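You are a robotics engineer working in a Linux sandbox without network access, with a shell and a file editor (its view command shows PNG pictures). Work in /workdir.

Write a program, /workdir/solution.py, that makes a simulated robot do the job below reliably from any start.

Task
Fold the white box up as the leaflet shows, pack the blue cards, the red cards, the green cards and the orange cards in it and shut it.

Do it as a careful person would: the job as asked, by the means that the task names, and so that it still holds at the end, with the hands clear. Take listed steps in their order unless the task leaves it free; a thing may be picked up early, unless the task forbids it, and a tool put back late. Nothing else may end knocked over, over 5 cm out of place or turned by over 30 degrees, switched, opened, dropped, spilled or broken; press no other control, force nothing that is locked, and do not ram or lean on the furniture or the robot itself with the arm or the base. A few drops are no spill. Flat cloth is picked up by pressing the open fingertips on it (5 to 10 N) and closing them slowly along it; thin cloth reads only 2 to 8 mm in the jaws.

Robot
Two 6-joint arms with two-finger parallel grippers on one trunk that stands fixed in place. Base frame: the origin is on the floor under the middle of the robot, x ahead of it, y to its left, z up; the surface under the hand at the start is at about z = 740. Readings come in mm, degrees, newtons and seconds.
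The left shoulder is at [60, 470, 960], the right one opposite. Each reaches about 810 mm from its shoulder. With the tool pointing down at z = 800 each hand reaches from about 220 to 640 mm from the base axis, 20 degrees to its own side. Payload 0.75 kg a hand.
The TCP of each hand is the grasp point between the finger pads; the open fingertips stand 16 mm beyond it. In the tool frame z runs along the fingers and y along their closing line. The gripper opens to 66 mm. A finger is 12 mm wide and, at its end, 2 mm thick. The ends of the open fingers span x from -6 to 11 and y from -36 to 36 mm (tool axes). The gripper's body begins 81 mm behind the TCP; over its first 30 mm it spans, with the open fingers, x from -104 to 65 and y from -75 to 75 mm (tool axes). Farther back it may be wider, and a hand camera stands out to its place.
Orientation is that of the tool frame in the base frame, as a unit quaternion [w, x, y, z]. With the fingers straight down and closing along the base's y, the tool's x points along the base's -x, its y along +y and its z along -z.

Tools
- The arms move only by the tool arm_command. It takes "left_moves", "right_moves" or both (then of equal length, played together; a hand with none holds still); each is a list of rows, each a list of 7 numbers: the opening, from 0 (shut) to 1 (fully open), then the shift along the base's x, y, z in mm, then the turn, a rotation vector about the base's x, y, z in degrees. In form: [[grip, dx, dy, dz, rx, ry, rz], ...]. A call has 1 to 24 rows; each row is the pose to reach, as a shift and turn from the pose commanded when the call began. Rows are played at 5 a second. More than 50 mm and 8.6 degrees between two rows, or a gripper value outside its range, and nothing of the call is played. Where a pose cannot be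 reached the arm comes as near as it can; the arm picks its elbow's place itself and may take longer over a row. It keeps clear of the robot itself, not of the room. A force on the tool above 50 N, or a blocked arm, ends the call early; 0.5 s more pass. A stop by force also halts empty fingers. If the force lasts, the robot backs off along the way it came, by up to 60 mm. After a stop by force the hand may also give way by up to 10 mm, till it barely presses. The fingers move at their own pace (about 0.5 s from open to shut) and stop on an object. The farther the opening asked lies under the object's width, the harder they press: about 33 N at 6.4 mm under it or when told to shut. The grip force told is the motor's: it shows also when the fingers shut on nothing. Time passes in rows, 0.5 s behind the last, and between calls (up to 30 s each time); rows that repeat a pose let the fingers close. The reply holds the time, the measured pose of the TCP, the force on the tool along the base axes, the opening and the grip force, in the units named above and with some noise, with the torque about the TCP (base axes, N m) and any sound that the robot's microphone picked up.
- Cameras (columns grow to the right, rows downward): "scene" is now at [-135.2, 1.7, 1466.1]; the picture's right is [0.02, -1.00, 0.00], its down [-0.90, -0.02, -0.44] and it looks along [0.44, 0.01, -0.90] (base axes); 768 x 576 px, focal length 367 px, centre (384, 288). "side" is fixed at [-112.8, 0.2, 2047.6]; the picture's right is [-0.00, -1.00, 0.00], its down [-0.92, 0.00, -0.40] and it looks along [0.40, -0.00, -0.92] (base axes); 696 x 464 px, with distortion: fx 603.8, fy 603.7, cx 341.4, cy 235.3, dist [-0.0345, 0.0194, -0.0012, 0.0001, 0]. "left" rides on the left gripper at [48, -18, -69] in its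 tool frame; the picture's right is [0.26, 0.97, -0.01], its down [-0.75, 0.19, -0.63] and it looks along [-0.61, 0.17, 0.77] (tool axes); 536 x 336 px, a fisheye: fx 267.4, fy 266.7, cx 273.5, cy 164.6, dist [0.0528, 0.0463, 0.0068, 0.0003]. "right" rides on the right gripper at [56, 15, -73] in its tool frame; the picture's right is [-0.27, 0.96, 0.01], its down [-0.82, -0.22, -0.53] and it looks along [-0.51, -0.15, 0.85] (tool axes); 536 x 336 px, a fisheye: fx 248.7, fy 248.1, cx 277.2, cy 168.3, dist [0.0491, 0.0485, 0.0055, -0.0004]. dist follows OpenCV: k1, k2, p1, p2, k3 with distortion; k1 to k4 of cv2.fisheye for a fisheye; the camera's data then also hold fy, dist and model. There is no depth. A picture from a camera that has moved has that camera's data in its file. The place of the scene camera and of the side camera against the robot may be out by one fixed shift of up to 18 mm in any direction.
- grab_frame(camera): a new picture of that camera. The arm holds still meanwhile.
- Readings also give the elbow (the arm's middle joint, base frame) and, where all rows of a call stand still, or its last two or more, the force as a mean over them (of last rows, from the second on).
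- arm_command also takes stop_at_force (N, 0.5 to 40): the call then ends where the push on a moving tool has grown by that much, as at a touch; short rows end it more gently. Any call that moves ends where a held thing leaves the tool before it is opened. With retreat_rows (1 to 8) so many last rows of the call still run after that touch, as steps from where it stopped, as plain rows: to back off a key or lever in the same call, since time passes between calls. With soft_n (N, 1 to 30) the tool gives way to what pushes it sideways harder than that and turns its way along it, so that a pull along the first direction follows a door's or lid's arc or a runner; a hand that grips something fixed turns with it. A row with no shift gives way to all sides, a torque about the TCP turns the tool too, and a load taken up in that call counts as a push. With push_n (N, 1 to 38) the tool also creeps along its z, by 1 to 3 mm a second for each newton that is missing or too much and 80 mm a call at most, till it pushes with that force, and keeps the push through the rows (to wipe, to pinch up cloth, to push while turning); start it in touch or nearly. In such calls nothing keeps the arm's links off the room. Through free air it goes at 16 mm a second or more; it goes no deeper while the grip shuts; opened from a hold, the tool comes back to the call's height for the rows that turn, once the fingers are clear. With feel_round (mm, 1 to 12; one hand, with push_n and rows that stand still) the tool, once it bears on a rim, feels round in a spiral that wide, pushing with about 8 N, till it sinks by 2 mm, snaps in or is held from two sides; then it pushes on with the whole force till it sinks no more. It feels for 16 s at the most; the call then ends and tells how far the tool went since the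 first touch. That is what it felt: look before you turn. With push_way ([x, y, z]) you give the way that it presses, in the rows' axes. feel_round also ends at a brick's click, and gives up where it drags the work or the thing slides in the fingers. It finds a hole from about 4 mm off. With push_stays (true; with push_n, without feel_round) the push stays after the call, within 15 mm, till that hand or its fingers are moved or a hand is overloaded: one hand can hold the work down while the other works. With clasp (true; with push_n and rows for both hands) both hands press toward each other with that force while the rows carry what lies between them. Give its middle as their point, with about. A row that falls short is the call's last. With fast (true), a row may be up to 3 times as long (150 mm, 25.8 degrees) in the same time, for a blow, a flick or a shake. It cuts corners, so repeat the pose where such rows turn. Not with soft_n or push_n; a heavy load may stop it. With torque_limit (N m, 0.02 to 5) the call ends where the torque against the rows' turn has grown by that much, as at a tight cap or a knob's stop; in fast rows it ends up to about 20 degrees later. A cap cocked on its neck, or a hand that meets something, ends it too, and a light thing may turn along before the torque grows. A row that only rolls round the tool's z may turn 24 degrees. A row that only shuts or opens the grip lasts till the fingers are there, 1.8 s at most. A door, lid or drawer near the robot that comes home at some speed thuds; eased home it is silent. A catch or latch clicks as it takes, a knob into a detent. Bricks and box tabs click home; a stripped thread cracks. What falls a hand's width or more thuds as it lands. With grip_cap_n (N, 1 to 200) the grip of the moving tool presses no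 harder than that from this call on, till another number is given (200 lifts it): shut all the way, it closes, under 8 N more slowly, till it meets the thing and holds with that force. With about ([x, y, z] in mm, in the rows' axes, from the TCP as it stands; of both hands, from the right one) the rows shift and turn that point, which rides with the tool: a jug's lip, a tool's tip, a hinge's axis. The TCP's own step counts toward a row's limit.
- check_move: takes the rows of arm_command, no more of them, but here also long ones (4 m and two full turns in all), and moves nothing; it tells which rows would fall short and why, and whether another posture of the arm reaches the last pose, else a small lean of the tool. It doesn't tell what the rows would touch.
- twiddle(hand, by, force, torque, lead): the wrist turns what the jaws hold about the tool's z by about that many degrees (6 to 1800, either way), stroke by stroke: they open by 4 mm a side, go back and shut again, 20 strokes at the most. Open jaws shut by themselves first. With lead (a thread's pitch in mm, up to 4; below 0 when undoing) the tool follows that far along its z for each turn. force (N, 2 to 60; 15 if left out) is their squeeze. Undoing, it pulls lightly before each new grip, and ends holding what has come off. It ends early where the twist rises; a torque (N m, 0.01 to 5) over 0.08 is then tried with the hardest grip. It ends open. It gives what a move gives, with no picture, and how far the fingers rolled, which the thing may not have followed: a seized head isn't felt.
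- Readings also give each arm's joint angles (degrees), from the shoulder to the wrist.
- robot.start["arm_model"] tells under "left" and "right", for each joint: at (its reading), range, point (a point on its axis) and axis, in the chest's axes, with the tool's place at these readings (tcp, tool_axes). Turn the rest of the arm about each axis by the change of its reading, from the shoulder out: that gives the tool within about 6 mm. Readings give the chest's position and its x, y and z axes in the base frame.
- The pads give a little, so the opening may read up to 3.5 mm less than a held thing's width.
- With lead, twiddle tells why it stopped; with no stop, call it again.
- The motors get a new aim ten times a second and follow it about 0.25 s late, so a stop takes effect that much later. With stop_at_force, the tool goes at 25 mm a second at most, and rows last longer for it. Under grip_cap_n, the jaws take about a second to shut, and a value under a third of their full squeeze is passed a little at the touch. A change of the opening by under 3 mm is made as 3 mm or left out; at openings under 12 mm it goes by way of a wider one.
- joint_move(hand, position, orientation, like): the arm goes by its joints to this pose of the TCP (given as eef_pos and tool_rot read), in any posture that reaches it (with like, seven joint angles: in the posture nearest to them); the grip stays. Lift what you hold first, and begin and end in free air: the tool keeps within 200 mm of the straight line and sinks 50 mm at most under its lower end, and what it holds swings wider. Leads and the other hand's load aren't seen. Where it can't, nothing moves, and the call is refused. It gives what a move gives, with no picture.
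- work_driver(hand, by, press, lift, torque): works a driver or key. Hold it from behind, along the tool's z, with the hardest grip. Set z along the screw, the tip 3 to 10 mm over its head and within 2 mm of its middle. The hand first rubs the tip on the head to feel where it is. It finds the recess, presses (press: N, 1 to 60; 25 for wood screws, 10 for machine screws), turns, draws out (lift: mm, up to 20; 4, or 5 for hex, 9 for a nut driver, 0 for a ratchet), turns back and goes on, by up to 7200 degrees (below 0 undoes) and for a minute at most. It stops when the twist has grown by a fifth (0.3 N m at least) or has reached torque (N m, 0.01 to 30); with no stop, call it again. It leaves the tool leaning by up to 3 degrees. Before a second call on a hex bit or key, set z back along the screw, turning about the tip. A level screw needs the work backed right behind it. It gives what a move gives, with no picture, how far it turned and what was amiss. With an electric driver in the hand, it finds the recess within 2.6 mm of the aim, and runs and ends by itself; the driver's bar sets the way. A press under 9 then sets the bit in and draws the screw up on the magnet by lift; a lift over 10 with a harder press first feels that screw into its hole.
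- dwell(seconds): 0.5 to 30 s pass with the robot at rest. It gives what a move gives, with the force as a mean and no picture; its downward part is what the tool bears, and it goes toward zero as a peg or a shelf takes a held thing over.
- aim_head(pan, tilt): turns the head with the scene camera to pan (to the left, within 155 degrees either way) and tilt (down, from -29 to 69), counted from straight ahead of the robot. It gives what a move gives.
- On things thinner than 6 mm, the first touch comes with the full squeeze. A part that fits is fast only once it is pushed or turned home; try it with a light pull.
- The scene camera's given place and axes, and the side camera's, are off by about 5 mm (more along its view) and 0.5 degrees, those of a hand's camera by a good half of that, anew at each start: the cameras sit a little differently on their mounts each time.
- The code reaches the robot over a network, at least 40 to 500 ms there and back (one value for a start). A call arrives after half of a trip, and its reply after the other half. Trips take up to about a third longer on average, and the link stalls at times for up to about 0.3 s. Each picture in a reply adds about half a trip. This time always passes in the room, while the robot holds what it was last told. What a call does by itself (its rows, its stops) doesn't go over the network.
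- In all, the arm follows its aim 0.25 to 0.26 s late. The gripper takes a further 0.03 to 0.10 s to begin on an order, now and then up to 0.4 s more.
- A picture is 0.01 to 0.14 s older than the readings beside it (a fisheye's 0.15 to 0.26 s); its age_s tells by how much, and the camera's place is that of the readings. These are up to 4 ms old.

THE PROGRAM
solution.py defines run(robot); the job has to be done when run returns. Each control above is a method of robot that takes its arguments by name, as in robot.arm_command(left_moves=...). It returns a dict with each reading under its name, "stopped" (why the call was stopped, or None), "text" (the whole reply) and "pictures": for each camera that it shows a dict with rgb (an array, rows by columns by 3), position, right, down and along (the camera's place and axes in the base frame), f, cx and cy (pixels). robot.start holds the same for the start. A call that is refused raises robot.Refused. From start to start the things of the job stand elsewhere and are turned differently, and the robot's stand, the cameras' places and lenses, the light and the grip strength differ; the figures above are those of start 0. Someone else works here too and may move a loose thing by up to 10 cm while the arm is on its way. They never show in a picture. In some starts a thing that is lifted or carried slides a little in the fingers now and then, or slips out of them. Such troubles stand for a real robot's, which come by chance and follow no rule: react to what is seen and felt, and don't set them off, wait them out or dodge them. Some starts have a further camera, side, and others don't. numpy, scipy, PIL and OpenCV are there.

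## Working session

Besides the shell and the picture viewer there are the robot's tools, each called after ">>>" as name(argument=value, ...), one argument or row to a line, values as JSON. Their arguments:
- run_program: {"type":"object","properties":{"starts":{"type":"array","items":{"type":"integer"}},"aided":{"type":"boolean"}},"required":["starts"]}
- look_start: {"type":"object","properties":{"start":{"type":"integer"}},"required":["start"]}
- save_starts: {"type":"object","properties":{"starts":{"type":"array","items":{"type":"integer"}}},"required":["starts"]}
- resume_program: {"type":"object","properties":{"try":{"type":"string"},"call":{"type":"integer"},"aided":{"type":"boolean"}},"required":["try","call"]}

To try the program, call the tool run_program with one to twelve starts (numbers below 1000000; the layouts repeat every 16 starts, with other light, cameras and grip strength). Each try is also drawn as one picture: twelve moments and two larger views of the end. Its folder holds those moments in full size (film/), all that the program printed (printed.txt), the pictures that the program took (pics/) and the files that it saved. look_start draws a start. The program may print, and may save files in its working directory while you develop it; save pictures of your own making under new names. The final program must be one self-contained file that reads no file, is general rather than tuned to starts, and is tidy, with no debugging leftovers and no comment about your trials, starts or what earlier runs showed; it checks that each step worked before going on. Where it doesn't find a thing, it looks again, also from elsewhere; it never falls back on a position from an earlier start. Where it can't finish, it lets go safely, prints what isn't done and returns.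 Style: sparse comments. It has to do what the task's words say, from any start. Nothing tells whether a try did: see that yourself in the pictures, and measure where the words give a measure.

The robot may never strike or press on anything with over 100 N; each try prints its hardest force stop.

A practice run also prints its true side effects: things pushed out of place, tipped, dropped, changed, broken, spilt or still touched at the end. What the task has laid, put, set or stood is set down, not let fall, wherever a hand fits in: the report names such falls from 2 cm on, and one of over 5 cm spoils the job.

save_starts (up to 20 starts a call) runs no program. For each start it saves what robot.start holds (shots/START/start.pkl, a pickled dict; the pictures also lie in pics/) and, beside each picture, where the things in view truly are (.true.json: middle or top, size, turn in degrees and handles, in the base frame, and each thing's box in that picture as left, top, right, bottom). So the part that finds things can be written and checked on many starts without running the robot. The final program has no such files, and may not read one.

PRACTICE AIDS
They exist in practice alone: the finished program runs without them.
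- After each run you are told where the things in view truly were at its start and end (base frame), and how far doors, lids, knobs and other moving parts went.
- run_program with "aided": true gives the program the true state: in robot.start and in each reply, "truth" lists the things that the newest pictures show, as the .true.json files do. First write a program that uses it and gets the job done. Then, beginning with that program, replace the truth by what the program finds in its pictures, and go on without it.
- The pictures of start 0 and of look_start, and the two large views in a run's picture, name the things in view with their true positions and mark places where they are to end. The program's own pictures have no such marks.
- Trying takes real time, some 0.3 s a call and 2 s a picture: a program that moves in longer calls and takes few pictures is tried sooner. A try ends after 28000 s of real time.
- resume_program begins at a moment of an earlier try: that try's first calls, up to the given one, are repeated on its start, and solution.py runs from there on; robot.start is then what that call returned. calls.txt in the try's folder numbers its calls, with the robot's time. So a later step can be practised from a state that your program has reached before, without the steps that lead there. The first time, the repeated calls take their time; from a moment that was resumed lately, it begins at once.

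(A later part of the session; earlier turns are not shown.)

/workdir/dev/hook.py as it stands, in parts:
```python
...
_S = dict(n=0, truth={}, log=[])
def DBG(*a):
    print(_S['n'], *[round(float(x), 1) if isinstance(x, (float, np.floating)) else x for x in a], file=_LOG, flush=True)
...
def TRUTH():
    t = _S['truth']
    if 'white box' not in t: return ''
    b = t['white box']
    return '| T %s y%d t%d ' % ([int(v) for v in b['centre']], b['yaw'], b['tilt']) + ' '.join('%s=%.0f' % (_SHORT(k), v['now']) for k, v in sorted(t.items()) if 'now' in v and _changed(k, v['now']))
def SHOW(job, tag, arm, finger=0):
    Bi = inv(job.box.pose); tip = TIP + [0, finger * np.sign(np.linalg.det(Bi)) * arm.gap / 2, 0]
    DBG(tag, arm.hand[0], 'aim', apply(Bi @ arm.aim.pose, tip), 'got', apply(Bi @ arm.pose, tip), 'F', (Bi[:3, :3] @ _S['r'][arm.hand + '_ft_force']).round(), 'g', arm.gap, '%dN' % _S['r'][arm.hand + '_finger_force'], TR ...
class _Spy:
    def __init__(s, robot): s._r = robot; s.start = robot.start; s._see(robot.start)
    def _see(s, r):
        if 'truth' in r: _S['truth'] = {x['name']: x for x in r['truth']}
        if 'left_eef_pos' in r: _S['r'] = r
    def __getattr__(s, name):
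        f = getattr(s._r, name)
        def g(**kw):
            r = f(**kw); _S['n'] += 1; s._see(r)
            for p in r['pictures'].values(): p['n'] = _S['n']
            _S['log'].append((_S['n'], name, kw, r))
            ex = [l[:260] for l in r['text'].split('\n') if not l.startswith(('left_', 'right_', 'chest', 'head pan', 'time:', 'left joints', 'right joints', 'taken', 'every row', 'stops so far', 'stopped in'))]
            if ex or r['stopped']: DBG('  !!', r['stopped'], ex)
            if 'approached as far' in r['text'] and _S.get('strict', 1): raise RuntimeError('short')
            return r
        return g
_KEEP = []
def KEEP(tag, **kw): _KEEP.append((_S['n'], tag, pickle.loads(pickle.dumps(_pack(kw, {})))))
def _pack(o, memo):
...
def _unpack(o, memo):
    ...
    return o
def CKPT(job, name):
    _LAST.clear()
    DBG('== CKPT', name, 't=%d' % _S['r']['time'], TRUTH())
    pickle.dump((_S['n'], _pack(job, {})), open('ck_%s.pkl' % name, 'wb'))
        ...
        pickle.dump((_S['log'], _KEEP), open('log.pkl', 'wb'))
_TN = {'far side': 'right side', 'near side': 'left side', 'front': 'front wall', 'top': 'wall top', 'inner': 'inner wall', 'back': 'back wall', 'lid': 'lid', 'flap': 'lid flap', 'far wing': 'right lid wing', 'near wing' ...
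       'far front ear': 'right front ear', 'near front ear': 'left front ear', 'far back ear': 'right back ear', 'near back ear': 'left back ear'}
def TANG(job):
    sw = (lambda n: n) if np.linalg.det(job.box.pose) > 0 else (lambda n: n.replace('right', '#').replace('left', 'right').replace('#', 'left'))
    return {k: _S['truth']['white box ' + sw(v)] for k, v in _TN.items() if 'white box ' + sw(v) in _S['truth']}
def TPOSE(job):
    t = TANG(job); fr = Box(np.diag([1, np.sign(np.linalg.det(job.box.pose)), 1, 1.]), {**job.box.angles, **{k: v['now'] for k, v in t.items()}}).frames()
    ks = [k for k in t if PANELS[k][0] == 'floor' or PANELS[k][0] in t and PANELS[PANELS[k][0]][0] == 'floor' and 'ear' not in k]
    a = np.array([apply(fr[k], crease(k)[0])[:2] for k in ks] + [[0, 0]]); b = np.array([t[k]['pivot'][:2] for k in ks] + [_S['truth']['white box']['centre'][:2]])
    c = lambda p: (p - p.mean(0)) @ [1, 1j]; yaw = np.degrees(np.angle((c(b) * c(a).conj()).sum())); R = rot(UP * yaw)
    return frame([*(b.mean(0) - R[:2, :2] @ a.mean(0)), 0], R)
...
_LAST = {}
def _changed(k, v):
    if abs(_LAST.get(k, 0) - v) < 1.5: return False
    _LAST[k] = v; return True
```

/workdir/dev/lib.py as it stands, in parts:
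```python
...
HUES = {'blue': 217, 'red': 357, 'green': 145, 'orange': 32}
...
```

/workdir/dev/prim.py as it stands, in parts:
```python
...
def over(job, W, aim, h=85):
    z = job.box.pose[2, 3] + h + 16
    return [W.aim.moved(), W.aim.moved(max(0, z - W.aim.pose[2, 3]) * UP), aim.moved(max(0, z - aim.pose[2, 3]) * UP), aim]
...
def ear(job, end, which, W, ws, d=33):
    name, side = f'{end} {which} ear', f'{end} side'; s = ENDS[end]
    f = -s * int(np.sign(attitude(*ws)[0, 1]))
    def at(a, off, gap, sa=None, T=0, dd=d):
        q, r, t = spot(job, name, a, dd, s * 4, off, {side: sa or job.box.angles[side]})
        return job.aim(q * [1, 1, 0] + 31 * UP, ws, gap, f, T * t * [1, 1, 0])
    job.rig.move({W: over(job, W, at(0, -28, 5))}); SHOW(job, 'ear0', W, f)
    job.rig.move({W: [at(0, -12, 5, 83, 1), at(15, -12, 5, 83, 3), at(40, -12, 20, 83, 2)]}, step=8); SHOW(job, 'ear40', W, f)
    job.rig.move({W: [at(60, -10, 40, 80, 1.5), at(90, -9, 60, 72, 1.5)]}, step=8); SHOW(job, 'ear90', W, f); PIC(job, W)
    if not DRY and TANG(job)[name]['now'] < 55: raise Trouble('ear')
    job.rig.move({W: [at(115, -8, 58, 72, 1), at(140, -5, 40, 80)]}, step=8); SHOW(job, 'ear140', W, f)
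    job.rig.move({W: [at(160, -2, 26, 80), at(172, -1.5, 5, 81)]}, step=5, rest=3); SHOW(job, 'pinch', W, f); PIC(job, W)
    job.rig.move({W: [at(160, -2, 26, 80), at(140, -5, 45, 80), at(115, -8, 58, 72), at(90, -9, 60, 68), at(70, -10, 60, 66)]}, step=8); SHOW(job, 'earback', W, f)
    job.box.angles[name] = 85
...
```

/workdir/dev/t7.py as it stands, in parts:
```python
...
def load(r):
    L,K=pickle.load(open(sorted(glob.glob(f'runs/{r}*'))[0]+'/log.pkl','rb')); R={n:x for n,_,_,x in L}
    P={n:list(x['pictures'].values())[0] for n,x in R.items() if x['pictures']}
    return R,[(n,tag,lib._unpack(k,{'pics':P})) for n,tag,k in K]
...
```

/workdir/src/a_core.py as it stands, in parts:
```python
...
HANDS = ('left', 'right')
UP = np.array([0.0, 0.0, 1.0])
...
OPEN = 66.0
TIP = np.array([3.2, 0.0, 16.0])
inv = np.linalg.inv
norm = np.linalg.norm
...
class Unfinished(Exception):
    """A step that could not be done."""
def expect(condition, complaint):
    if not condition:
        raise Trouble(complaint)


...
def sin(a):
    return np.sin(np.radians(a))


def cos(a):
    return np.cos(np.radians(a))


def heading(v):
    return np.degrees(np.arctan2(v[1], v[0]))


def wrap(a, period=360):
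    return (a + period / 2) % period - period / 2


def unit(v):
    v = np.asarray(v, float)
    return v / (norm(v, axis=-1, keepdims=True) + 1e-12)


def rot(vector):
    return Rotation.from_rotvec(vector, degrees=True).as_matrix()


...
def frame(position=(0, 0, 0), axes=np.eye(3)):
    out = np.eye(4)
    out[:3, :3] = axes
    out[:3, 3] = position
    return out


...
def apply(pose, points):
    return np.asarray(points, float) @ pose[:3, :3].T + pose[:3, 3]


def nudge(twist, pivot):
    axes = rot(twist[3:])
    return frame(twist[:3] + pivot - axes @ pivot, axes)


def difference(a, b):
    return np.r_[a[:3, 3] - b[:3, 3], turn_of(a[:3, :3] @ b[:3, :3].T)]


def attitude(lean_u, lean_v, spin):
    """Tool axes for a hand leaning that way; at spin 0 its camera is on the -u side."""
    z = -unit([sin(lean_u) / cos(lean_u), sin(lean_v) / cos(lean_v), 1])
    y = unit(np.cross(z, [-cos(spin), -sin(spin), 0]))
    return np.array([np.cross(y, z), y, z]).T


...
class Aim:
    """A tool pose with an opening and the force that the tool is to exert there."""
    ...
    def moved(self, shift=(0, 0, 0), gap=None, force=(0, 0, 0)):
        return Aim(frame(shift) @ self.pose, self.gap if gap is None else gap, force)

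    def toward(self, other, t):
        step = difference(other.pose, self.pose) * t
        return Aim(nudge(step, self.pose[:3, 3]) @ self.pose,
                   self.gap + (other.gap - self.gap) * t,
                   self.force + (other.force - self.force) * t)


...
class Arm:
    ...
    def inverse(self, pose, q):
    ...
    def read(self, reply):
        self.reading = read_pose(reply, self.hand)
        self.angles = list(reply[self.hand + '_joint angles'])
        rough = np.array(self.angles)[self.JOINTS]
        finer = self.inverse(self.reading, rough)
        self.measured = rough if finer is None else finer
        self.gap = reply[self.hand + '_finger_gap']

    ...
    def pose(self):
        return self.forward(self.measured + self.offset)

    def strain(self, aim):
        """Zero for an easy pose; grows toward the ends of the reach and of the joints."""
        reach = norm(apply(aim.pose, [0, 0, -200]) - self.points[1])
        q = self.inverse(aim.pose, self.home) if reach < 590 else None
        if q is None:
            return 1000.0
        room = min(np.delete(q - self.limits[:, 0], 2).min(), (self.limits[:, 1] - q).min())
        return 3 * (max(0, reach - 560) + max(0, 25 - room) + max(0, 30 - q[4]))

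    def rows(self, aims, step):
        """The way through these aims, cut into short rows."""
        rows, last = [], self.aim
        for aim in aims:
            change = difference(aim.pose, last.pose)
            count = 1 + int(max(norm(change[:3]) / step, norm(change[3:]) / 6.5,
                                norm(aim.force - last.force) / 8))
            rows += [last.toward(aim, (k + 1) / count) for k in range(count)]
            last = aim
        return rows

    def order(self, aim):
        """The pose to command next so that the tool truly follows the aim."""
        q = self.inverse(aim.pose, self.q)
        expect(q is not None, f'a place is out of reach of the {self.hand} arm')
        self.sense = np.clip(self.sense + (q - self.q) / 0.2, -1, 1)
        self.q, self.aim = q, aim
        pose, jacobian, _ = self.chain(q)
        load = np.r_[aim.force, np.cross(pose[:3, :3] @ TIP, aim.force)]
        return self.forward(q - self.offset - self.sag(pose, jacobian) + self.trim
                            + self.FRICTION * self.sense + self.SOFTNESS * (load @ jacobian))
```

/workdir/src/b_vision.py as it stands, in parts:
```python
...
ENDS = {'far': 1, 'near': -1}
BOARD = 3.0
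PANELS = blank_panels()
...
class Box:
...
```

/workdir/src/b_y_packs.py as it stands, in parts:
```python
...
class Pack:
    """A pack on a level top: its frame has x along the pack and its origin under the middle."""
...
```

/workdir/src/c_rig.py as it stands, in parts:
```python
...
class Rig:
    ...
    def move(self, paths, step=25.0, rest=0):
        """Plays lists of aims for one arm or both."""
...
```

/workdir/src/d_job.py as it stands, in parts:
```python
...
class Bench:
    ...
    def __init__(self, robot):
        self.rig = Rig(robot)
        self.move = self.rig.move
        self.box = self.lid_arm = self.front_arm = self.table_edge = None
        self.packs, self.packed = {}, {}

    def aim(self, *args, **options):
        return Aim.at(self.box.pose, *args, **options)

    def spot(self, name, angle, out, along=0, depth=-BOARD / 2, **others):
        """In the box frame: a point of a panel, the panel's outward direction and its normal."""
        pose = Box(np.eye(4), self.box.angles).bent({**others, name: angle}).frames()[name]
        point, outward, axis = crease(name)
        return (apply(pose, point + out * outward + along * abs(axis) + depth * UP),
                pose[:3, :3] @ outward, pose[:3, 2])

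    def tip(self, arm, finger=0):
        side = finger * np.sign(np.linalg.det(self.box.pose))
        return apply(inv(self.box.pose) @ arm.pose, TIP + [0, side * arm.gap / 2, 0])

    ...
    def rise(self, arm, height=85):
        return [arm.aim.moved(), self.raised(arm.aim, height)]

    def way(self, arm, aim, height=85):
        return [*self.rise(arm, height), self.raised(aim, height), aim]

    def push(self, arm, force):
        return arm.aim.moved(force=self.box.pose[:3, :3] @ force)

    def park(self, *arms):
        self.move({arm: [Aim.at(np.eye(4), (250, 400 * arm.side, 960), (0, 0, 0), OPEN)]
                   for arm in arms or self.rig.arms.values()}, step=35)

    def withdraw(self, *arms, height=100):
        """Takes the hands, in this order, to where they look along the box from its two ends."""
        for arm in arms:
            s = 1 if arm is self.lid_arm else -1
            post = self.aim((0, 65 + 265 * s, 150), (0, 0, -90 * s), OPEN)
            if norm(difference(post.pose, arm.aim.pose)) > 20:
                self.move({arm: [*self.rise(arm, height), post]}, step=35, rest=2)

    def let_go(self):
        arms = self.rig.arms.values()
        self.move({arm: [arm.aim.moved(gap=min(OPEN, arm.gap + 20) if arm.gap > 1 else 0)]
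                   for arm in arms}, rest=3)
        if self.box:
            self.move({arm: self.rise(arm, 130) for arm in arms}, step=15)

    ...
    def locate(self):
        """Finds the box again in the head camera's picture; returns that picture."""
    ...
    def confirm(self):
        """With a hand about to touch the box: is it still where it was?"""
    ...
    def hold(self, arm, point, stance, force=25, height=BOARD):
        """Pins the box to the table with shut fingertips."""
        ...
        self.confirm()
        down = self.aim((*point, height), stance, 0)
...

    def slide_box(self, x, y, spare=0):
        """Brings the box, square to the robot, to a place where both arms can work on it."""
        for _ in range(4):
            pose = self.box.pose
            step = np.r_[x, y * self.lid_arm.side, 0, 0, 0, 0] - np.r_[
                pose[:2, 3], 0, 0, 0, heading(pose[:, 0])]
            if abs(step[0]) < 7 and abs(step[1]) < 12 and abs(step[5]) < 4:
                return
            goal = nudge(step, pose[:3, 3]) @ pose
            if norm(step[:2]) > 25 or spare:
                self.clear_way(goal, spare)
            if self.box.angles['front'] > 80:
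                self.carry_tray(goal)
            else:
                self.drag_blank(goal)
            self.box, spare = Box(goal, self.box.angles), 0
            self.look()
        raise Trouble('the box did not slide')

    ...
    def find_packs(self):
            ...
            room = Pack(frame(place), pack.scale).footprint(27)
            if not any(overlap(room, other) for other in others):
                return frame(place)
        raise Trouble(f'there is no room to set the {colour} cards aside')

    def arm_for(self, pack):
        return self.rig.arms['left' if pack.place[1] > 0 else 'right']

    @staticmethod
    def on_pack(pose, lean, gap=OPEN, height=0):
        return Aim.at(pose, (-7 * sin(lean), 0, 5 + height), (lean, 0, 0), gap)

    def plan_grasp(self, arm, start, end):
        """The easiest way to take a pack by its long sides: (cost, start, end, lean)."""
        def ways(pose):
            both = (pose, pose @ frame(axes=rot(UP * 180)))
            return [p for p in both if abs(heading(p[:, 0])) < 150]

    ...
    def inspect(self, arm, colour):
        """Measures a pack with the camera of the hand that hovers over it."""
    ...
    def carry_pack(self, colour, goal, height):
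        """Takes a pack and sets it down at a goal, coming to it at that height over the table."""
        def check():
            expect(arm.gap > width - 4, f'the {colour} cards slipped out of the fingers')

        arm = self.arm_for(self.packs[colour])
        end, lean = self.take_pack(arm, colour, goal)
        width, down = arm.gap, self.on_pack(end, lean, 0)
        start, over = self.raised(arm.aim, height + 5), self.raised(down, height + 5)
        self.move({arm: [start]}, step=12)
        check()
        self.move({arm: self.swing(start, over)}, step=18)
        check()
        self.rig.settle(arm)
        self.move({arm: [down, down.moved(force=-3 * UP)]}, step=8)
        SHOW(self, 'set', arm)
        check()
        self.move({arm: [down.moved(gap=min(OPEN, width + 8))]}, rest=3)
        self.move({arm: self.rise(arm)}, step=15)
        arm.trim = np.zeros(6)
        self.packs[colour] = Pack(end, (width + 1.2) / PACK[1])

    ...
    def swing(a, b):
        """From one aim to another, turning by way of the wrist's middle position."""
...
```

```bash
cd /workdir && python3 - <<'EOF'
def sub(f,a,b,n=1):
    s=open(f).read(); assert a in s,(f,a); open(f,'w').write(s.replace(a,b,n))
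sub('src/a_core.py','''    def toward(self, other, t):
        step = difference(other.pose, self.pose) * t
        return Aim(nudge(step, self.pose[:3, 3]) @ self.pose,
                   self.gap + (other.gap - self.gap) * t,
                   self.force + (other.force - self.force) * t)
''','''    def numbers(self):
        """Place, tilt from straight down and spin about the tool's own axis."""
        z = self.pose[:3, 2]
        tilt = unit(np.cross(z, UP)) * np.degrees(np.arctan2(norm(z[:2]), -z[2]))
        return np.r_[self.pose[:3, 3], tilt[:2], heading(-rot(-tilt) @ self.pose[:3, 0])]

    def toward(self, other, t):
        n = self.numbers() * (1 - t) + other.numbers() * t
        return Aim(frame(n[:3], rot([*n[3:5], 0]) @ attitude(0, 0, n[5])),
                   self.gap * (1 - t) + other.gap * t, self.force * (1 - t) + other.force * t)
''')
sub('src/a_core.py','change = difference(aim.pose, last.pose)\n','change = aim.numbers() - last.numbers()\n')
s=open('src/d_job.py').read()
s=s[:s.index('    @staticmethod\n    def swing')].rstrip()+'\n'
s=s.replace('''        self.move({arm: self.swing(start, over)}, step=18)
''','''        step = (over.numbers() - start.numbers()) * [1, 1, 1, 0, 0, 1]
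        self.move({arm: [Aim(nudge(step * t, start.pose[:3, 3]) @ start.pose, 0)
                         for t in np.linspace(0.2, 1, 5)]}, step=20)
''')
open('src/d_job.py','w').write(s)
EOF
cat > src/e_steps.py <<'EOF'


# ----------------------------------------------------------------- the job

class Job(Bench):
    # panel: (width, angle to fold to, least angle at rest, place along the crease,
    #         stance of the folding hand, point and stance of the holding hand)
    FLAPS = {
        'far side': (49.2, 140, 55, -55, (6, -24, 90), (-45, -35), (-15, 30, 30)),
        'near side': (49.2, 140, 55, 50, (-6, -20, 90), (55, 70), (0, 28, 30)),
        'far wing': (41.9, 178, 75, 18, (6, 28, -90), (-45, 205), (-15, -30, -30)),
        'near wing': (41.9, 178, 75, 8, (-6, 20, -90), (72, 195), (0, -32, 0)),
        'flap': (41.0, 126, 42, 0, (0, 10, 0), (0, 150), (-5, -30, 0)),
    }
    # ear: (stance of the folding hand, point and stance of the holding hand)
    EARS = {
        'near front ear': ((2, -15, 90), (-88, 50), (0, 22, 90)),
        'near back ear': ((2, 35, -90), (-86, -28), (0, -12, -60)),
        'far front ear': ((0, -25, 90), (92, 50), (-12, 30, 70)),
        'far back ear': ((-12, 38, -90), (92, -25), (-5, -18, -90)),
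    }

    def insist(self, what, action, *args, tries=4):
        for _ in range(tries):
            try:
                action(*args)
                CKPT(self, what)
                return
            except Trouble as trouble:
                print(f'{what}: {trouble}')
                DBG('TROUBLE', what, trouble, TRUTH())
                try:
                    self.let_go()
                except Trouble as trouble:
                    print(f'letting go: {trouble}')
        raise Unfinished(what)

    def steps(self):
        return [('finding the box', self.calibrate),
                ('laying the box ready', self.lay_ready, 30),
                *((f'folding the {name}', self.fold_flap, name)
                  for name in ('far side', 'near side')),
                *((f'folding the {name}', self.fold_ear, name) for name in self.EARS),
                ('raising the front wall', self.raise_front),
                ('locking the inner wall', self.lock_front),
                *((f'folding the {name}', self.fold_flap, name)
                  for name in ('far wing', 'near wing', 'flap')),
                *((f'packing the {colour} cards', self.pack, colour) for colour in HUES),
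                ('shutting the lid', self.shut)]

    def lay_ready(self, spare=0):
        edge = np.polyval(self.table_edge, -50 * self.lid_arm.side)
        self.slide_box(np.clip(edge + 112, 412, 428), -72, spare)

    def rests_at(self, name):
        self.look([{name: angle} for angle in range(0, 125, 4)])
        return self.box.angles[name]

    # --------------------------------------------- sides, wings and lid flap

    def pry(self, arm, holder, stance, edge, height, squeeze=22):
        """Lifts a panel off the table by its cut edge; edge(h) is that edge at height h."""
        def at(point, force=(0, 0, 0)):
            return self.aim(point, stance, 64, finger, force)

        start, out, _ = edge(0)
        finger = np.sign(attitude(*stance)[:, 1] @ out)
        self.move({arm: self.way(arm, at(start + 7 * out + 10 * UP))})
        self.move({arm: [at(start + 6 * out, -4 * UP), at(start, -6 * UP - 4 * out),
                         at(start, -6 * UP - squeeze * out)],
                   holder: [holder.aim] * 5 + [self.push(holder, (squeeze - 8) * out - 30 * UP)]},
                  step=4)
        SHOW(self, 'in', arm, finger)
        ground, risen, lift = max(-1, self.tip(arm, finger)[2]), 0, 2
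        for k in range(14):
            point, along, across = edge(max(0, risen) + 6.5)
            self.move({arm: [at(point, lift * across - squeeze * along)]}, step=3)
            before, risen = risen, self.tip(arm, finger)[2] - ground
            if risen > height:
                break
            if k == 0 or risen < before + 3:
                lift = min(10, lift + 1.8)
        SHOW(self, 'pried %d %.0f' % (k, lift), arm, finger)
        point, along, _ = edge(height)
        lower = edge(height / 2)[0]
        self.move({arm: [at(point, -3 * along), at(lower + 2 * out), at(lower + 12 * out),
                         at(start + 7 * out, -3 * UP)],
                   holder: [self.push(holder, -28 * UP)]}, step=8)

    def fold_flap(self, name):
        def edge(height):
            return self.spot(name, np.degrees(np.arcsin(min(1, height / width))), width, place)

        def arc(angle, force):
            point, along, across = self.spot(name, angle, width - 13 * (angle >= 80), place)
            return self.aim(point - 10 * UP * (angle < 80), stance,
                            np.interp(angle, (50, 135), (64, 24)), finger,
                            force * (across * min(1, angle / 100 + 0.2) - along * (angle < 50)))

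        width, most, least, place, stance, *held = self.FLAPS[name]
        arm, holder = [self.front_arm, self.lid_arm][::1 if 'side' in name else -1]
        if name in ('near wing', 'flap'):
            self.slide_box(402, -170)
        else:
            self.lay_ready()
        start, out, _ = edge(0)
        finger = np.sign(attitude(*stance)[:, 1] @ out)
        self.hold(holder, *held)
        if self.box.angles[name] < 9:
            self.pry(arm, holder, stance, edge, width * sin(28), 26 if name == 'flap' else 22)
        else:
            self.move({arm: self.way(arm, self.aim(start + 7 * out + 3 * UP, stance, 64, finger))})
        self.move({arm: [self.aim(start, stance, 64, finger, -3 * UP - 7 * out),
                         *(arc(a, 5) for a in np.linspace(15, most, 9))]}, step=6)
        SHOW(self, 'folded', arm, finger)
        self.move({arm: [arc(a, 0) for a in np.linspace(most, most / 2 - 12, 6)]}, step=10)
        self.box.angles[name] = most / 2
        self.withdraw(arm, holder)
        expect(self.rests_at(name) > least, 'it did not stay up')

    # ------------------------------------------------------------------ ears

    def fold_ear(self, name):
        """Sweeps an ear round and pinches it flat on its side, so that it springs back square."""
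        def at(angle, depth, gap, side, force=0):
            point, _, across = self.spot(name, angle, 33, 4 * s, depth, **{PANELS[name][0]: side})
            return self.aim((*point[:2], 31), stance, gap, finger, force * across * [1, 1, 0])

        stance, *held = self.EARS[name]
        arm, holder = [self.front_arm, self.lid_arm][::1 if 'front' in name else -1]
        s = ENDS[name.split()[0]]
        finger = -s * np.sign(attitude(*stance)[0, 1])
        self.lay_ready()
        self.hold(holder, *held, force=22)
        self.move({arm: self.way(arm, at(0, -28, 5, 66))})
        self.move({arm: [at(0, -12, 5, 83, 1), at(15, -12, 5, 83, 3), at(40, -12, 20, 83, 2)]}, 8)
        self.move({arm: [at(60, -10, 40, 80, 1.5), at(90, -9, 60, 72, 1.5)]}, step=8)
        self.move({arm: [at(115, -8, 58, 72, 1), at(140, -5, 40, 80)]}, step=8)
        self.move({arm: [at(160, -2, 26, 80), at(172, -1.5, 4, 81)]}, step=5, rest=3)
        SHOW(self, 'pinch', arm, finger)
        self.move({arm: [at(160, -2, 26, 80), at(140, -5, 45, 80), at(115, -8, 58, 72),
                         at(90, -9, 60, 68), at(70, -10, 60, 66)]}, step=8)
        self.box.angles[name] = 90
        self.withdraw(arm, holder)
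        expect(self.rests_at(name) > 70, 'it did not stay in')

    # ------------------------------------------------------------ front wall

    FRONTS = [{'front': front, 'top': top, 'inner': inner}
              for front in (0, 10, 20, 30, 36, 42, 48, 54, 62, 70, 80, 90)
              for top, inner in ((0, 0), (10, 2), (20, 3), (30, 4), (42, 5), (50, 12), (50, 28),
                                 (50, 44), (50, 58), (60, 62), (75, 65), (80, 80), (85, 95))]

    def raise_front(self):
        """Stands the inner wall up as a handle, and draws the front wall up by it."""
        def edge(height):
            a = height / 2.85
            return self.spot('inner', 1.2 * a, 45.5, front=0.5 * a, top=1.2 * a)

        def arc(angle):
            point, along, across = self.spot('top', angle, np.interp(angle, (60, 90), (52, 40)),
                                             front=0)
            t = np.clip((angle - 50) / 40, 0, 1)
            return self.aim(point - 12 * UP, (0, 10 * t - 10, 0), 64 - 44 * t, -1,
                            3 * (across * min(1, angle / 100 + 0.2) - along * (angle < 50)))

        def handle(angle, force=0, gap=0):
            point, _, across = self.spot('front', angle, 49.3, depth=0)
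            lean = 0.12 * angle
            return self.aim(point + [0, 28 * sin(lean), 28 * cos(lean)], (0, lean, 0), gap,
                            force=force * across)

        arm, holder = self.front_arm, self.lid_arm
        self.lay_ready()
        self.hold(holder, (0, 55), (-8, 25, 0))
        if self.box.angles['top'] + 2 * self.box.angles['front'] < 9:
            self.pry(arm, holder, (0, -10, 0), edge, 36, 20)
        else:
            self.move({arm: self.way(arm, self.aim((0, -191, 3), (0, -10, 0), 64, -1))})
        SHOW(self, 'off', arm, -1)
        self.move({arm: [self.aim((0, -183, 0), (0, -10, 0), 64, -1, (0, 5, -3)),
                         *map(arc, range(20, 91, 10))]}, step=6)
        self.move({arm: [handle(0)]}, rest=3)
        SHOW(self, 'grip', arm)
        if arm.gap > 0.7:
            self.move({arm: [handle(a, np.interp(a, (0, 15, 35), (0, 6, 2.5)))
                             for a in (10, 20, 30, 50, 70, 90, 105)]}, step=5)
            SHOW(self, 'carried', arm)
            self.move({arm: [handle(a) for a in (90, 75, 60)]}, step=8)
            self.box.angles.update(front=47, top=32, inner=4)
        self.move({arm: [arm.aim.moved(gap=40)]}, rest=2)
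        self.withdraw(arm, holder, height=115)
        self.look(self.FRONTS)
        expect(self.box.angles['front'] > 32, 'it did not stay up')

    def lock_front(self):
        """Rolls the inner wall over the ears while both sides are kept upright."""
        def roof(angle, u, gap, stance, force, inward=0, ahead=0):
            along = np.array([0, sin(angle), cos(angle)])
            across = np.array([0, cos(angle), -sin(angle)])
            hinge = np.array([u, np.interp(angle, (90, 180), (-82.5, -76)) + ahead, 51])
            return self.aim(hinge + 33 * along - 1.5 * across, stance, gap, 1,
                            force * across - [inward, 0, 0])

        def side(u, gap, finger, force):
            return self.aim((u, 25, 3), (0, 22, 90), gap, finger, -force * UP)

        def wall(height, gap, force=0):
            return self.aim((20, -78.2, height), (0, 0, 0), gap, force=-force * UP)

        arm, holder, corner = self.front_arm, self.lid_arm, (20, -25, 90)
        self.lay_ready()
        self.move({holder: self.way(holder, side(-116, 52, 0, 0).moved(UP * 75), 100)}, step=35)
        self.confirm()
        self.move({holder: [side(-116, 52, 0, 0).moved(UP * 3)],
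                   arm: [self.aim((80, -165, 90), (10, -20, 90), 64, 1),
                         self.aim((80, -140, 62), corner, 64, 1)]})
        self.move({holder: [side(-98, 44, -1, 6), side(-104, 8, -1, 6), side(-106, 0, 0, 6),
                            side(-106, 0, 0, 22)]}, step=4, rest=1)
        SHOW(self, 'side', holder)
        self.locate()
        DBG('located', ERR(self))
        self.move({arm: [self.aim((80, -115, 63), corner, 64, 1),
                         self.aim((80, -88, 74), corner, 64, 1),
                         roof(55, 80, 64, corner, 1.5), roof(68, 80, 64, corner, 2)]}, step=6)
        self.move({arm: [roof(68, 48, 64, corner, 2, 2, 2)]}, step=6, rest=1)
        SHOW(self, 'corner', arm, 1)
        self.move({arm: [roof(88, 48, 64, corner, 4, 2, 2)]}, step=6, rest=1)
        SHOW(self, 'level', arm, 1)
        self.move({arm: [roof(88, 70, 64, corner, 4, 0, 2),
                         roof(88, 76, 64, (10, -25, 45), 4, 0, 2),
                         roof(88, 65, 64, (0, -25, 0), 4), roof(88, 50, 40, (0, -25, 0), 4)]}, 6)
        self.move({arm: [roof(105, 50, 39, (0, -22, 0), 8), roof(120, 45, 37, (0, -18, 0), 9),
                         roof(135, 40, 34, (0, -10, 0), 7)]}, step=5)
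        SHOW(self, 'rolled', arm, 1)
        if self.tip(arm, 1)[2] < 47:
            self.move({arm: [self.aim((20, -84, 6), (0, 0, 0), 36, -1, -3 * UP)]}, step=5)
            for gap in (28, 22, 16, 10):
                self.move({arm: [self.aim((20, -84, 6), (0, 0, 0), gap, -1)]}, step=3, rest=2)
            self.move({arm: [wall(6, 0)]}, step=3, rest=2)
            SHOW(self, 'flat', arm)
        if 5 < arm.gap < 11:
            clicks = self.rig.clicks
            self.move({arm: [wall(6, 14)]}, rest=2)
            self.move({arm: [wall(24, 14)]}, step=6)
            self.move({arm: [wall(24, 0)]}, rest=3)
            for force in (15, 24, 30, 35, 39):
                self.move({arm: [wall(21, 0, force)]}, rest=2)
                SHOW(self, 'push %d' % force, arm)
                if self.rig.clicks >= clicks + 2:
                    break
            self.move({arm: [wall(22, 0)]})
            self.box.angles.update({'front': 90, 'top': 85, 'inner': 95,
                                    'near side': 90, 'far side': 90})
        self.move({arm: [arm.aim.moved(gap=50)], holder: [holder.aim.moved()]}, rest=3)
        self.move({holder: [holder.aim.moved(gap=44)]}, rest=3)
        self.withdraw(arm, holder, height=115)
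        self.look(self.FRONTS, *([{f'{end} side': a} for a in range(62, 95, 4)] for end in ENDS))
        angles = self.box.angles
        expect(angles['front'] > 80 and angles['top'] + angles['inner'] > 155, 'it sprang open')

    # --------------------------------------------------------------- packing

    def pack(self, colour):
        """The packs go in two stacks of two."""
        self.slide_box(400, -25)
        self.find_packs()
        expect(colour in self.packs, 'they are nowhere to be seen')
        below = [apply(inv(self.box.pose), pack.place + UP * pack.size[2])
                 for pack in self.packed.values()]
        if len(below) % 2:
            u = -np.copysign(40, below[-1][0])
        else:
            u = -40 if self.arm_for(self.packs[colour]) is self.lid_arm else 40
        level = max([BOARD] + [top[2] for top in below if top[0] * u > 0])
        goal = frame(apply(self.box.pose, (u, 0, level)), rot(UP * heading(self.box.pose[:, 1])))
        self.carry_pack(colour, goal, 64)
        self.packed[colour] = self.packs.pop(colour)

    # ------------------------------------------------------------------- lid

    def shut(self):
        def by_flap(angle, force=0, gap=0):
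            point, _, across = self.spot('back', angle, 202, depth=0)
            lean = 20 - 0.7 * angle
            return self.aim(point + [0, 20 * sin(lean), 20 * cos(lean)], (0, lean, 0), gap,
                            force=force * across)

        def under(angle, out=0):
            return self.aim(self.spot('back', angle, 202)[0] + [0, out - 4, -22], (0, 40, 0), 0)

        def on_lid(angle, force=1.5):
            point, _, across = self.spot('lid', angle, 105, depth=-3, back=90)
            return self.aim(point, (0, 40 - angle / 9, 0), 0, force=force * across)

        def front(v, z):
            return self.aim((0, v, z), (0, -45, 0), 0)

        arm, helper = self.lid_arm, self.front_arm
        self.look()
        self.slide_box(400, -25)
        stack = max(pack.place[2] + pack.size[2] for pack in self.packed.values())
        self.hold(helper, (-40, -20), (-10, -30, 0), 22, stack - self.box.pose[2, 3])
        self.move({arm: self.way(arm, by_flap(0, gap=44))})
        self.move({arm: [by_flap(0)]}, rest=2)
        expect(arm.gap > 0.7, 'the flap is not between the fingers')
        self.move({arm: [by_flap(a, 1) for a in range(10, 61, 10)]}, step=12)
        SHOW(self, 'raised', arm)
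        self.move({arm: [by_flap(a) for a in (50, 40, 30, 22)]}, step=14)
        self.move({arm: [arm.aim.moved(gap=60)]}, rest=2)
        self.move({arm: self.rise(arm, 130)})
        SHOW(self, 'free', arm)
        self.move({arm: [under(17, 45).moved(80 * UP), under(17, 45)]})
        self.move({arm: [under(a) for a in range(17, 61, 10)]}, step=12)
        self.move({helper: [*self.rise(helper), front(-100, 85), front(-95, 40)]})
        self.move({helper: [front(-85, 40)]}, step=4)
        self.move({arm: [under(70), under(80), under(88), on_lid(-1, 0)]}, step=12)
        self.move({arm: [on_lid(a) for a in (10, 20, 30, 40, 50, 60, 66)]}, step=7)
        SHOW(self, 'ajar', arm)
        self.move({helper: [front(-125, 50), front(-120, 100)]})
        self.move({helper: [front(*self.spot('flap', a, 28, 0, -3, back=90, lid=66)[0][1:])
                            for a in (45, 75, 102)]}, step=8)
        SHOW(self, 'tuck', helper)
        self.move({helper: [front(-67, z) for z in (75, 70, 65, 61, 61, 61)],
                   arm: [on_lid(a) for a in range(70, 81, 2)]}, step=8)
        SHOW(self, 'in', arm)
        self.move({helper: [front(-105, 65)]}, step=10)
        self.move({arm: [on_lid(85), on_lid(90, 3.5)]}, step=4)
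        SHOW(self, 'shut', arm)
        self.box.angles.update(back=90, lid=90, flap=90)
        self.withdraw(arm, helper, height=130)
        self.look([{'back': back, 'lid': lid} for back, lid in (
            (90, 90), (89, 86), (88, 80), (86, 72), (82, 62), (70, 50), (50, 45))])
        expect(self.box.angles['back'] + self.box.angles['lid'] > 174, 'it did not stay shut')


def run(robot):
    job = Job(robot)
    steps = job.steps()
    try:
        while steps:
            job.insist(*steps[0])
            steps.pop(0)
    except Unfinished:
        print('Not done:', ', '.join(step[0] for step in steps))
    try:
        job.park()
    except Trouble as trouble:
        print(f'parking the hands: {trouble}')
EOF
python3 - <<'EOF'
s=open('/workdir/dev/hook.py').read()
s=s.replace("def CKPT(job, name):\n","def SLUG(n): return n.replace('folding the ', '').replace('packing the ', '').replace(' cards', '').split(' the ')[0].replace(' ', '')\ndef CKPT(job, name):\n    name = SLUG(name)\n")
s=s.replace("    _LAST.clear()\n    DBG('== CKPT'","    DBG('== CKPT'")
s=s.replace("class _Spy:\n    def __init__(s, robot): s._r = robot;","class _Spy:\n    def __init__(s, robot): s._r = robot; s.Refused = robot.Refused;")
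s=s.replace("            if 'approached as far' in r['text'] and _S.get('strict', 1): raise RuntimeError('short')\n","")
s=s.replace("_S['truth'] = {x['name']: x for x in r['truth']}","_S['truth'].update({x['name']: x for x in r['truth']})")
s=s.replace("if ex or r['stopped']: DBG('  !!', r['stopped'], ex)","if ex or r['stopped']: DBG('  !!', (r['stopped'] or '')[:90], ex)")
s=s.replace("DBG(tag, arm.hand[0], 'aim', apply(Bi @ arm.aim.pose, tip), 'got', apply(Bi @ arm.pose, tip), 'F', (Bi[:3, :3] @ _S['r'][arm.hand + '_ft_force']).round(), 'g', arm.gap, '%dN' % _S['r'][arm.hand + '_finger_force'], TRUTH())",
"a, b = apply(Bi @ arm.aim.pose, tip), apply(Bi @ arm.pose, tip)\n    DBG(tag, _I(b), 'd' + _I(b - a), 'F' + _I(Bi[:3, :3] @ _S['r'][arm.hand + '_ft_force']), 'g%.1f' % arm.gap, TRUTH())")
s=s.replace("    return '| T %s y%d t%d ' % ([int(v) for v in b['centre']], b['yaw'], b['tilt']) + ","    now = np.r_[b['centre'], b['yaw'], b['tilt']]; moved = abs(now - _LAST.get('@', 0)).max() > 1.5\n    if moved: _LAST['@'] = now\n    return '| ' + (_I(now) + ' ') * int(moved) + ")
s=s.replace("def KEEP(tag, **kw): _KEEP.append((_S['n'], tag, pickle.loads(pickle.dumps(_pack(kw, {})))))","def KEEP(tag, **kw): _KEEP.append((_S['n'], tag, pickle.loads(pickle.dumps(_pack({**kw, 'truth': _S['truth']}, {})))))")
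s+='''def _I(v): return '(' + ' '.join('%d' % round(x) for x in v) + ')'
def ERR(job):
    if 'white box' not in _S['truth']: return ' '.join('%s=%d' % (''.join(w[0] for w in k.split()) if ' ' in k else k, v) for k, v in job.box.angles.items() if _changed('v' + k, v / 3))
    T = TPOSE(job); d = np.r_[job.box.pose[:2, 3] - T[:2, 3], 0]
    if not hasattr(job, '_d0'): job._d0 = d
    bad = ['%s%+d' % (''.join(w[0] for w in k.split()) if ' ' in k else k, job.box.angles[k] - v['now']) for k, v in TANG(job).items() if abs(job.box.angles[k] - v['now']) > 6]
    return 'err %.1f %.1f y%.1f ' % (*(d - job._d0)[:2], wrap(heading(job.box.pose[:, 0]) - heading(T[:, 0]))) + ' '.join(bad) + TRUTH()
def PERR(job, c, p):
    t = _S['truth'].get(c + ' cards')
    if not t: return '%s%s s%.1f' % (c[0], _I([*p.place[:2], heading(p.pose[:, 0])]), p.score)
    size = sorted(t['size']); yaw = t['yaw'] + 90 * (t['size'][1] > t['size'][0])
    return '%s%s s%.1f' % (c[0], _I([*(p.place - job._d0 - t['centre'])[:2], wrap(heading(p.pose[:, 0]) - yaw, 180), p.size[1] - size[1]]), p.score)
'''
open('/workdir/dev/hook.py','w').write(s)
EOF
cd /workdir && echo "DRY = False" > dev/prim.py && cat > dev/all.py <<'EOF'
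def main(job, resumed):
    steps = job.steps(); names = [SLUG(s[0]) for s in steps]
    for s in steps[names.index(resumed) + 1 if resumed else 0:]:
        job.insist(*s, tries=TRIES)
        if SLUG(s[0]) == UNTIL: return
    job.park(); DBG('DONE'); print('DONE')
EOF
sed -i "s|+open('dev/prim.py').read()|+'UNTIL = %r\\\\nTRIES = %s\\\\n'%(os.environ.get('UNTIL'),os.environ.get('TRIES',3))+open('dev/prim.py').read()|" build && ./build all && python3 - <<'EOF'
s=open('/workdir/dry').read()
a=s.index("job=_unpack("); b=s.index("rec={h")
s=s[:a]+'''class R0: start=pickle.load(open('/workdir/shots/0/start.pkl','rb'))
job=Job(R0); rig=job.rig; M=int(os.environ.get('MIRROR',1)); job.box=Box(frame((430,-60*M,742),np.diag([1,M,1.])))
job.lid_arm,job.front_arm=[rig.arms[h] for h in HANDS[::M]]; job.table_edge=(0,float(os.environ.get('EDGE',250)))
'''+s[b:]
s=s.replace("    t=0;n=0\n","    t=0;n=0;Refused=KeyError\n")
s=s.replace("'>'.join('%s:%d'%(f.function,f.lineno-f.frame.f_code.co_firstlineno) for f in inspect.stack()[2:-1][::-1]),bad)","STEP[0],'>'.join('%s:%d'%(f.function,f.lineno-f.frame.f_code.co_firstlineno) for f in inspect.stack()[3:-3][::-1]),bad)")
s=s.replace("G['DRY']=True\n",'''G['DRY']=True; G['ERR']=G['PERR']=lambda *a:''; STEP=['']
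G['expect']=lambda c,m:(None if c or 'reach' not in m else print('!!',m))
def look(s,*c): s.withdraw(s.front_arm,s.lid_arm)
def fp(s):
    s.park()
    if not s.packs: s.packs={c:Pack(frame((x,y,742),rot(UP*a)),1) for c,(x,y,a) in zip(HUES,eval(os.environ.get('PACKS','(296,-354,15),(373,264,-36),(515,-391,20),(445,348,-11)')))}
ins=Job.insist
def insist(s,w,*a,**k): STEP[0]=SLUG(w); ins(s,w,*a,**k)
Job.look=look; Job.confirm=Job.locate=lambda s:None; Job.find_packs=fp; Job.inspect=lambda *a:True; Job.insist=insist; job.park(); RESUME=('finding',)
''').replace("a.gap=a.aim.gap\n","a.gap=a.aim.gap or (54 if any(f.function=='carry_pack' for f in inspect.stack(0)) else 8)\n")
open('/workdir/dry','w').write(s)
EOF
time ./dry
```

```text
36 ['l', 'r'] nearside insist:3>fold_flap:20>pry:8 {'hands': 6}
37 ['r'] nearside insist:3>fold_flap:20>pry:16 {'hands': 3}
38 ['r'] nearside insist:3>fold_flap:20>pry:16 {'hands': 3}
39 ['r'] nearside insist:3>fold_flap:20>pry:16 {'hands': 6}
40 ['r'] nearside insist:3>fold_flap:20>pry:16 {'hands': 8}
57 ['l'] nearfrontear insist:3>fold_ear:21>withdraw:6 {'row': 47}
93 ['r'] farbackear insist:3>fold_ear:21>withdraw:6 {'row': 49}
118 ['r'] locking insist:3>lock_front:27 {'reach': 593, 'lim': 5}
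119 ['r'] locking insist:3>lock_front:30 {'reach': 587, 'lim': 7}
121 ['r'] locking insist:3>lock_front:34 {'reach': 585, 'lim': 7}
154 ['r'] farwing insist:3>fold_flap:28>withdraw:6 {'hands': 16}
168 ['l', 'r'] nearwing insist:3>fold_flap:20>pry:8 {'hands': 16}
169 ['l'] nearwing insist:3>fold_flap:20>pry:16 {'hands': 8}
170 ['l'] nearwing insist:3>fold_flap:20>pry:16 {'hands': 8}
171 ['l'] nearwing insist:3>fold_flap:20>pry:16 {'hands': 10}
180 ['l', 'r'] flap insist:3>fold_flap:20>pry:8 {'hands': 14}
181 ['l'] flap insist:3>fold_flap:20>pry:16 {'hands': 14}
182 ['l'] flap insist:3>fold_flap:20>pry:16 {'hands': 15}
183 ['l'] flap insist:3>fold_flap:20>pry:16 {'hands': 15}
DONE
dry ok: 262 moves, 723 s
real	0m7.386s
user	0m7.446s
sys	0m0.088s
```

```bash
cd /workdir && cat > sub.py <<'EOF'
def sub(f,a,b,n=1):
    import glob
    f=glob.glob('/workdir/src/'+f+'*')[0] if '/' not in f else '/workdir/'+f.lstrip('./')
    s=open(f).read(); assert a in s,(f,a); open(f,'w').write(s.replace(a,b,n))
def between(f,a,b,new):
    import glob
    f=glob.glob('/workdir/src/'+f+'*')[0] if '/' not in f else '/workdir/'+f.lstrip('./')
    s=open(f).read(); i=s.index(a); j=s.index(b,i) if b else len(s); open(f,'w').write(s[:i]+new+s[j:])
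EOF
python3 - <<'EOF'
from sub import *
sub('e_','(55, 70), (0, 28, 30)','(66, 66), (0, 32, 30)')
sub('e_','(72, 195), (0, -32, 0)','(78, 198), (0, -34, 0)')
sub('e_','''    def lay_ready(self, spare=0):
        edge = np.polyval(self.table_edge, -50 * self.lid_arm.side)
        self.slide_box(np.clip(edge + 112, 412, 428), -72, spare)
''','''    def lay_ready(self, y=-75, spare=0):
        edge = np.polyval(self.table_edge, (y + 25) * self.lid_arm.side)
        self.slide_box(np.clip(edge + 108, 410, 426), y, spare)
''')
sub('e_',"self.lay_ready, 30)","self.lay_ready, -75, 30)")
sub('e_','''        else:
            self.lay_ready()
''','''        else:
            self.lay_ready(-75 if 'side' in name else -115)
''')
sub('e_','''(20, -25, 90)
        self.lay_ready()''','''(20, -25, 90)
        self.lay_ready(-115)''')
sub('d_','step=35, rest=2)\n\n    def let_go','step=32, rest=2)\n\n    def let_go')
sub('./dry',"; w['j5']=min","; w['j5hi']=max(w.get('j5hi',0),q[4]); w['j5']=min")
sub('./dry',"'j5':v<15,","'j5':v<15,'j5hi':v>118,")
EOF
./build all; ./dry; EDGE=330 ./dry | awk '{print $0}' | grep -v hands
```

```text
36 ['l', 'r'] nearside insist:3>fold_flap:20>pry:8 {'hands': 13}
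37 ['r'] nearside insist:3>fold_flap:20>pry:16 {'hands': 11}
38 ['r'] nearside insist:3>fold_flap:20>pry:16 {'hands': 13}
39 ['r'] nearside insist:3>fold_flap:20>pry:16 {'hands': 14}
40 ['r'] nearside insist:3>fold_flap:20>pry:16 {'hands': 16}
41 ['l', 'r'] nearside insist:3>fold_flap:20>pry:25 {'trunk': 8}
62 ['l'] nearbackear insist:3>fold_ear:12 {'trunk': 9}
161 ['r'] farwing insist:3>fold_flap:28>withdraw:6 {'hands': 16}
173 ['r'] nearwing insist:3>fold_flap:18>hold:5 {'lim': 7}
175 ['l', 'r'] nearwing insist:3>fold_flap:20>pry:8 {'lim': 7, 'hands': 17}
176 ['l'] nearwing insist:3>fold_flap:20>pry:16 {'hands': 9}
177 ['l'] nearwing insist:3>fold_flap:20>pry:16 {'hands': 9}
178 ['l'] nearwing insist:3>fold_flap:20>pry:16 {'hands': 11}
179 ['l', 'r'] nearwing insist:3>fold_flap:20>pry:25 {'lim': 7}
183 ['r'] nearwing insist:3>fold_flap:28>withdraw:6 {'lim': 7}
188 ['l', 'r'] flap insist:3>fold_flap:20>pry:8 {'hands': 14}
189 ['l'] flap insist:3>fold_flap:20>pry:16 {'hands': 14}
190 ['l'] flap insist:3>fold_flap:20>pry:16 {'hands': 15}
191 ['l'] flap insist:3>fold_flap:20>pry:16 {'hands': 15}
DONE
dry ok: 271 moves, 750 s
21 ['r'] farside insist:3>fold_flap:20>pry:7 {'reach': 582}
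22 ['l', 'r'] farside insist:3>fold_flap:20>pry:8 {'lim': 7}
27 ['l', 'r'] farside insist:3>fold_flap:20>pry:25 {'reach': 582, 'lim': 7}
73 ['l'] farfrontear insist:3>fold_ear:11>hold:5 {'lim': 7}
81 ['l'] farfrontear insist:3>fold_ear:21>withdraw:6 {'lim': 7}
125 ['r'] locking insist:3>lock_front:27 {'reach': 588, 'lim': 7}
126 ['r'] locking insist:3>lock_front:30 {'reach': 582}
128 ['r'] locking insist:3>lock_front:34 {'reach': 580}
160 ['l'] farwing insist:3>fold_flap:28>withdraw:6 {'row': 47}
173 ['r'] nearwing insist:3>fold_flap:18>hold:5 {'lim': 7}
179 ['l', 'r'] nearwing insist:3>fold_flap:20>pry:25 {'lim': 7}
183 ['r'] nearwing insist:3>fold_flap:28>withdraw:6 {'lim': 7}
DONE
dry ok: 272 moves, 752 s
```

```bash
cd /workdir && python3 - <<'EOF'
from sub import *
sub('e_','410, 426','415, 426')
sub('d_','abs(step[0]) < 7','abs(step[0]) < 6')
sub('a_','''        reach = norm(apply(aim.pose, [0, 0, -200]) - self.points[1])
''','''        reach = norm(self.span(aim.pose))
''')
sub('a_','''    def strain(self, aim):''','''    def span(self, pose):
        return apply(pose, WRIST) - self.points[1]

    def eased(self, pose):
        """The pose, leaned a little toward the shoulder where the arm would be stretched out."""
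        axis = np.cross(pose[:3, :3] @ (TIP - WRIST), unit(self.span(pose)))
        lean = np.clip(np.degrees((norm(self.span(pose)) - 573) / norm(axis)), 0, 8)
        return nudge(np.r_[0, 0, 0, unit(axis) * lean], apply(pose, TIP)) @ pose

    def strain(self, aim):''')
sub('a_','''        q = self.inverse(aim.pose, self.q)
        expect''','''        q = self.inverse(self.eased(aim.pose), self.q)
        expect''')
sub('a_','inv = np','WRIST = np.array([0.0, 0.0, -200.0])\ninv = np')
EOF
./build all; EDGE=330 ./dry | grep -v hands; MIRROR=-1 PACKS='(304,-374,-19),(570,404,72),(307,354,71),(437,-316,-20)' ./dry | grep -v hands;  PACKS='(385,-375,-54),(650,-230,-62),(271,359,-46),(711,284,-15)' ./dry | grep -v hands
```

```text
21 ['r'] farside insist:3>fold_flap:20>pry:7 {'reach': 581}
27 ['l', 'r'] farside insist:3>fold_flap:20>pry:25 {'reach': 580}
73 ['l'] farfrontear insist:3>fold_ear:11>hold:5 {'lim': 7}
81 ['l'] farfrontear insist:3>fold_ear:21>withdraw:6 {'lim': 7}
125 ['r'] locking insist:3>lock_front:27 {'reach': 587}
126 ['r'] locking insist:3>lock_front:30 {'reach': 582}
128 ['r'] locking insist:3>lock_front:34 {'reach': 579}
160 ['l'] farwing insist:3>fold_flap:28>withdraw:6 {'row': 47}
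173 ['r'] nearwing insist:3>fold_flap:18>hold:5 {'lim': 7}
179 ['l', 'r'] nearwing insist:3>fold_flap:20>pry:25 {'lim': 7}
183 ['r'] nearwing insist:3>fold_flap:28>withdraw:6 {'lim': 7}
DONE
dry ok: 272 moves, 752 s
173 ['l'] nearwing insist:3>fold_flap:18>hold:5 {'lim': 7}
179 ['l', 'r'] nearwing insist:3>fold_flap:20>pry:25 {'lim': 7}
183 ['l'] nearwing insist:3>fold_flap:28>withdraw:6 {'lim': 7}
DONE
dry ok: 272 moves, 756 s
163 ['r'] nearwing insist:3>fold_flap:18>hold:5 {'lim': 7}
169 ['l', 'r'] nearwing insist:3>fold_flap:20>pry:25 {'lim': 7}
173 ['r'] nearwing insist:3>fold_flap:28>withdraw:6 {'lim': 7}
234 ['l'] orange insist:3>pack:13>carry_pack:6>take_pack:5>draw_near:19 {'j5': 10}
DONE
dry ok: 275 moves, 779 s
```

```bash
cd /workdir && python3 - <<'EOF'
from sub import *
between('d_','''        shift = min((rot(UP * (home''','''    def take_pack''','''        def touch(place):
            lean = np.interp(norm((arm.points[1] - place)[:2]), (540, 720), (0, 47))
            return Aim.at(frame(place), UP * pack.size[2],
                          (lean * cos(home), lean * sin(home), wrap(home + 180)), 0)

        shift = min((rot(UP * (home + turn)) @ [length, 0, 0]
                     for length in (80, 50) for turn in (0, 25, -25, 50, -50)), key=blocked)
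        hover = touch(pack.place).moved(UP * 45, gap=OPEN)
        self.move({arm: self.way(arm, hover, 110)}, step=35, rest=2)
        self.inspect(arm, colour)
        pack = self.packs[colour]
        a, b = touch(pack.place), touch(pack.place + shift)
        self.move({arm: [a.moved(UP * 20), a.moved(UP * 6), a, a.moved(force=-7 * UP),
                         b.moved(force=2 * unit(shift) - 7 * UP), b, b.moved(UP * 40)]}, step=8)
        self.packs[colour] = Pack(frame(shift) @ pack.pose, pack.scale)

''')
EOF
./build all;  PACKS='(385,-375,-54),(650,-230,-62),(271,359,-46),(711,284,-15)' ./dry | tail -3
```

```text
181 ['l'] flap insist:3>fold_flap:20>pry:16 {'hands': 15}
DONE
dry ok: 275 moves, 778 s
```

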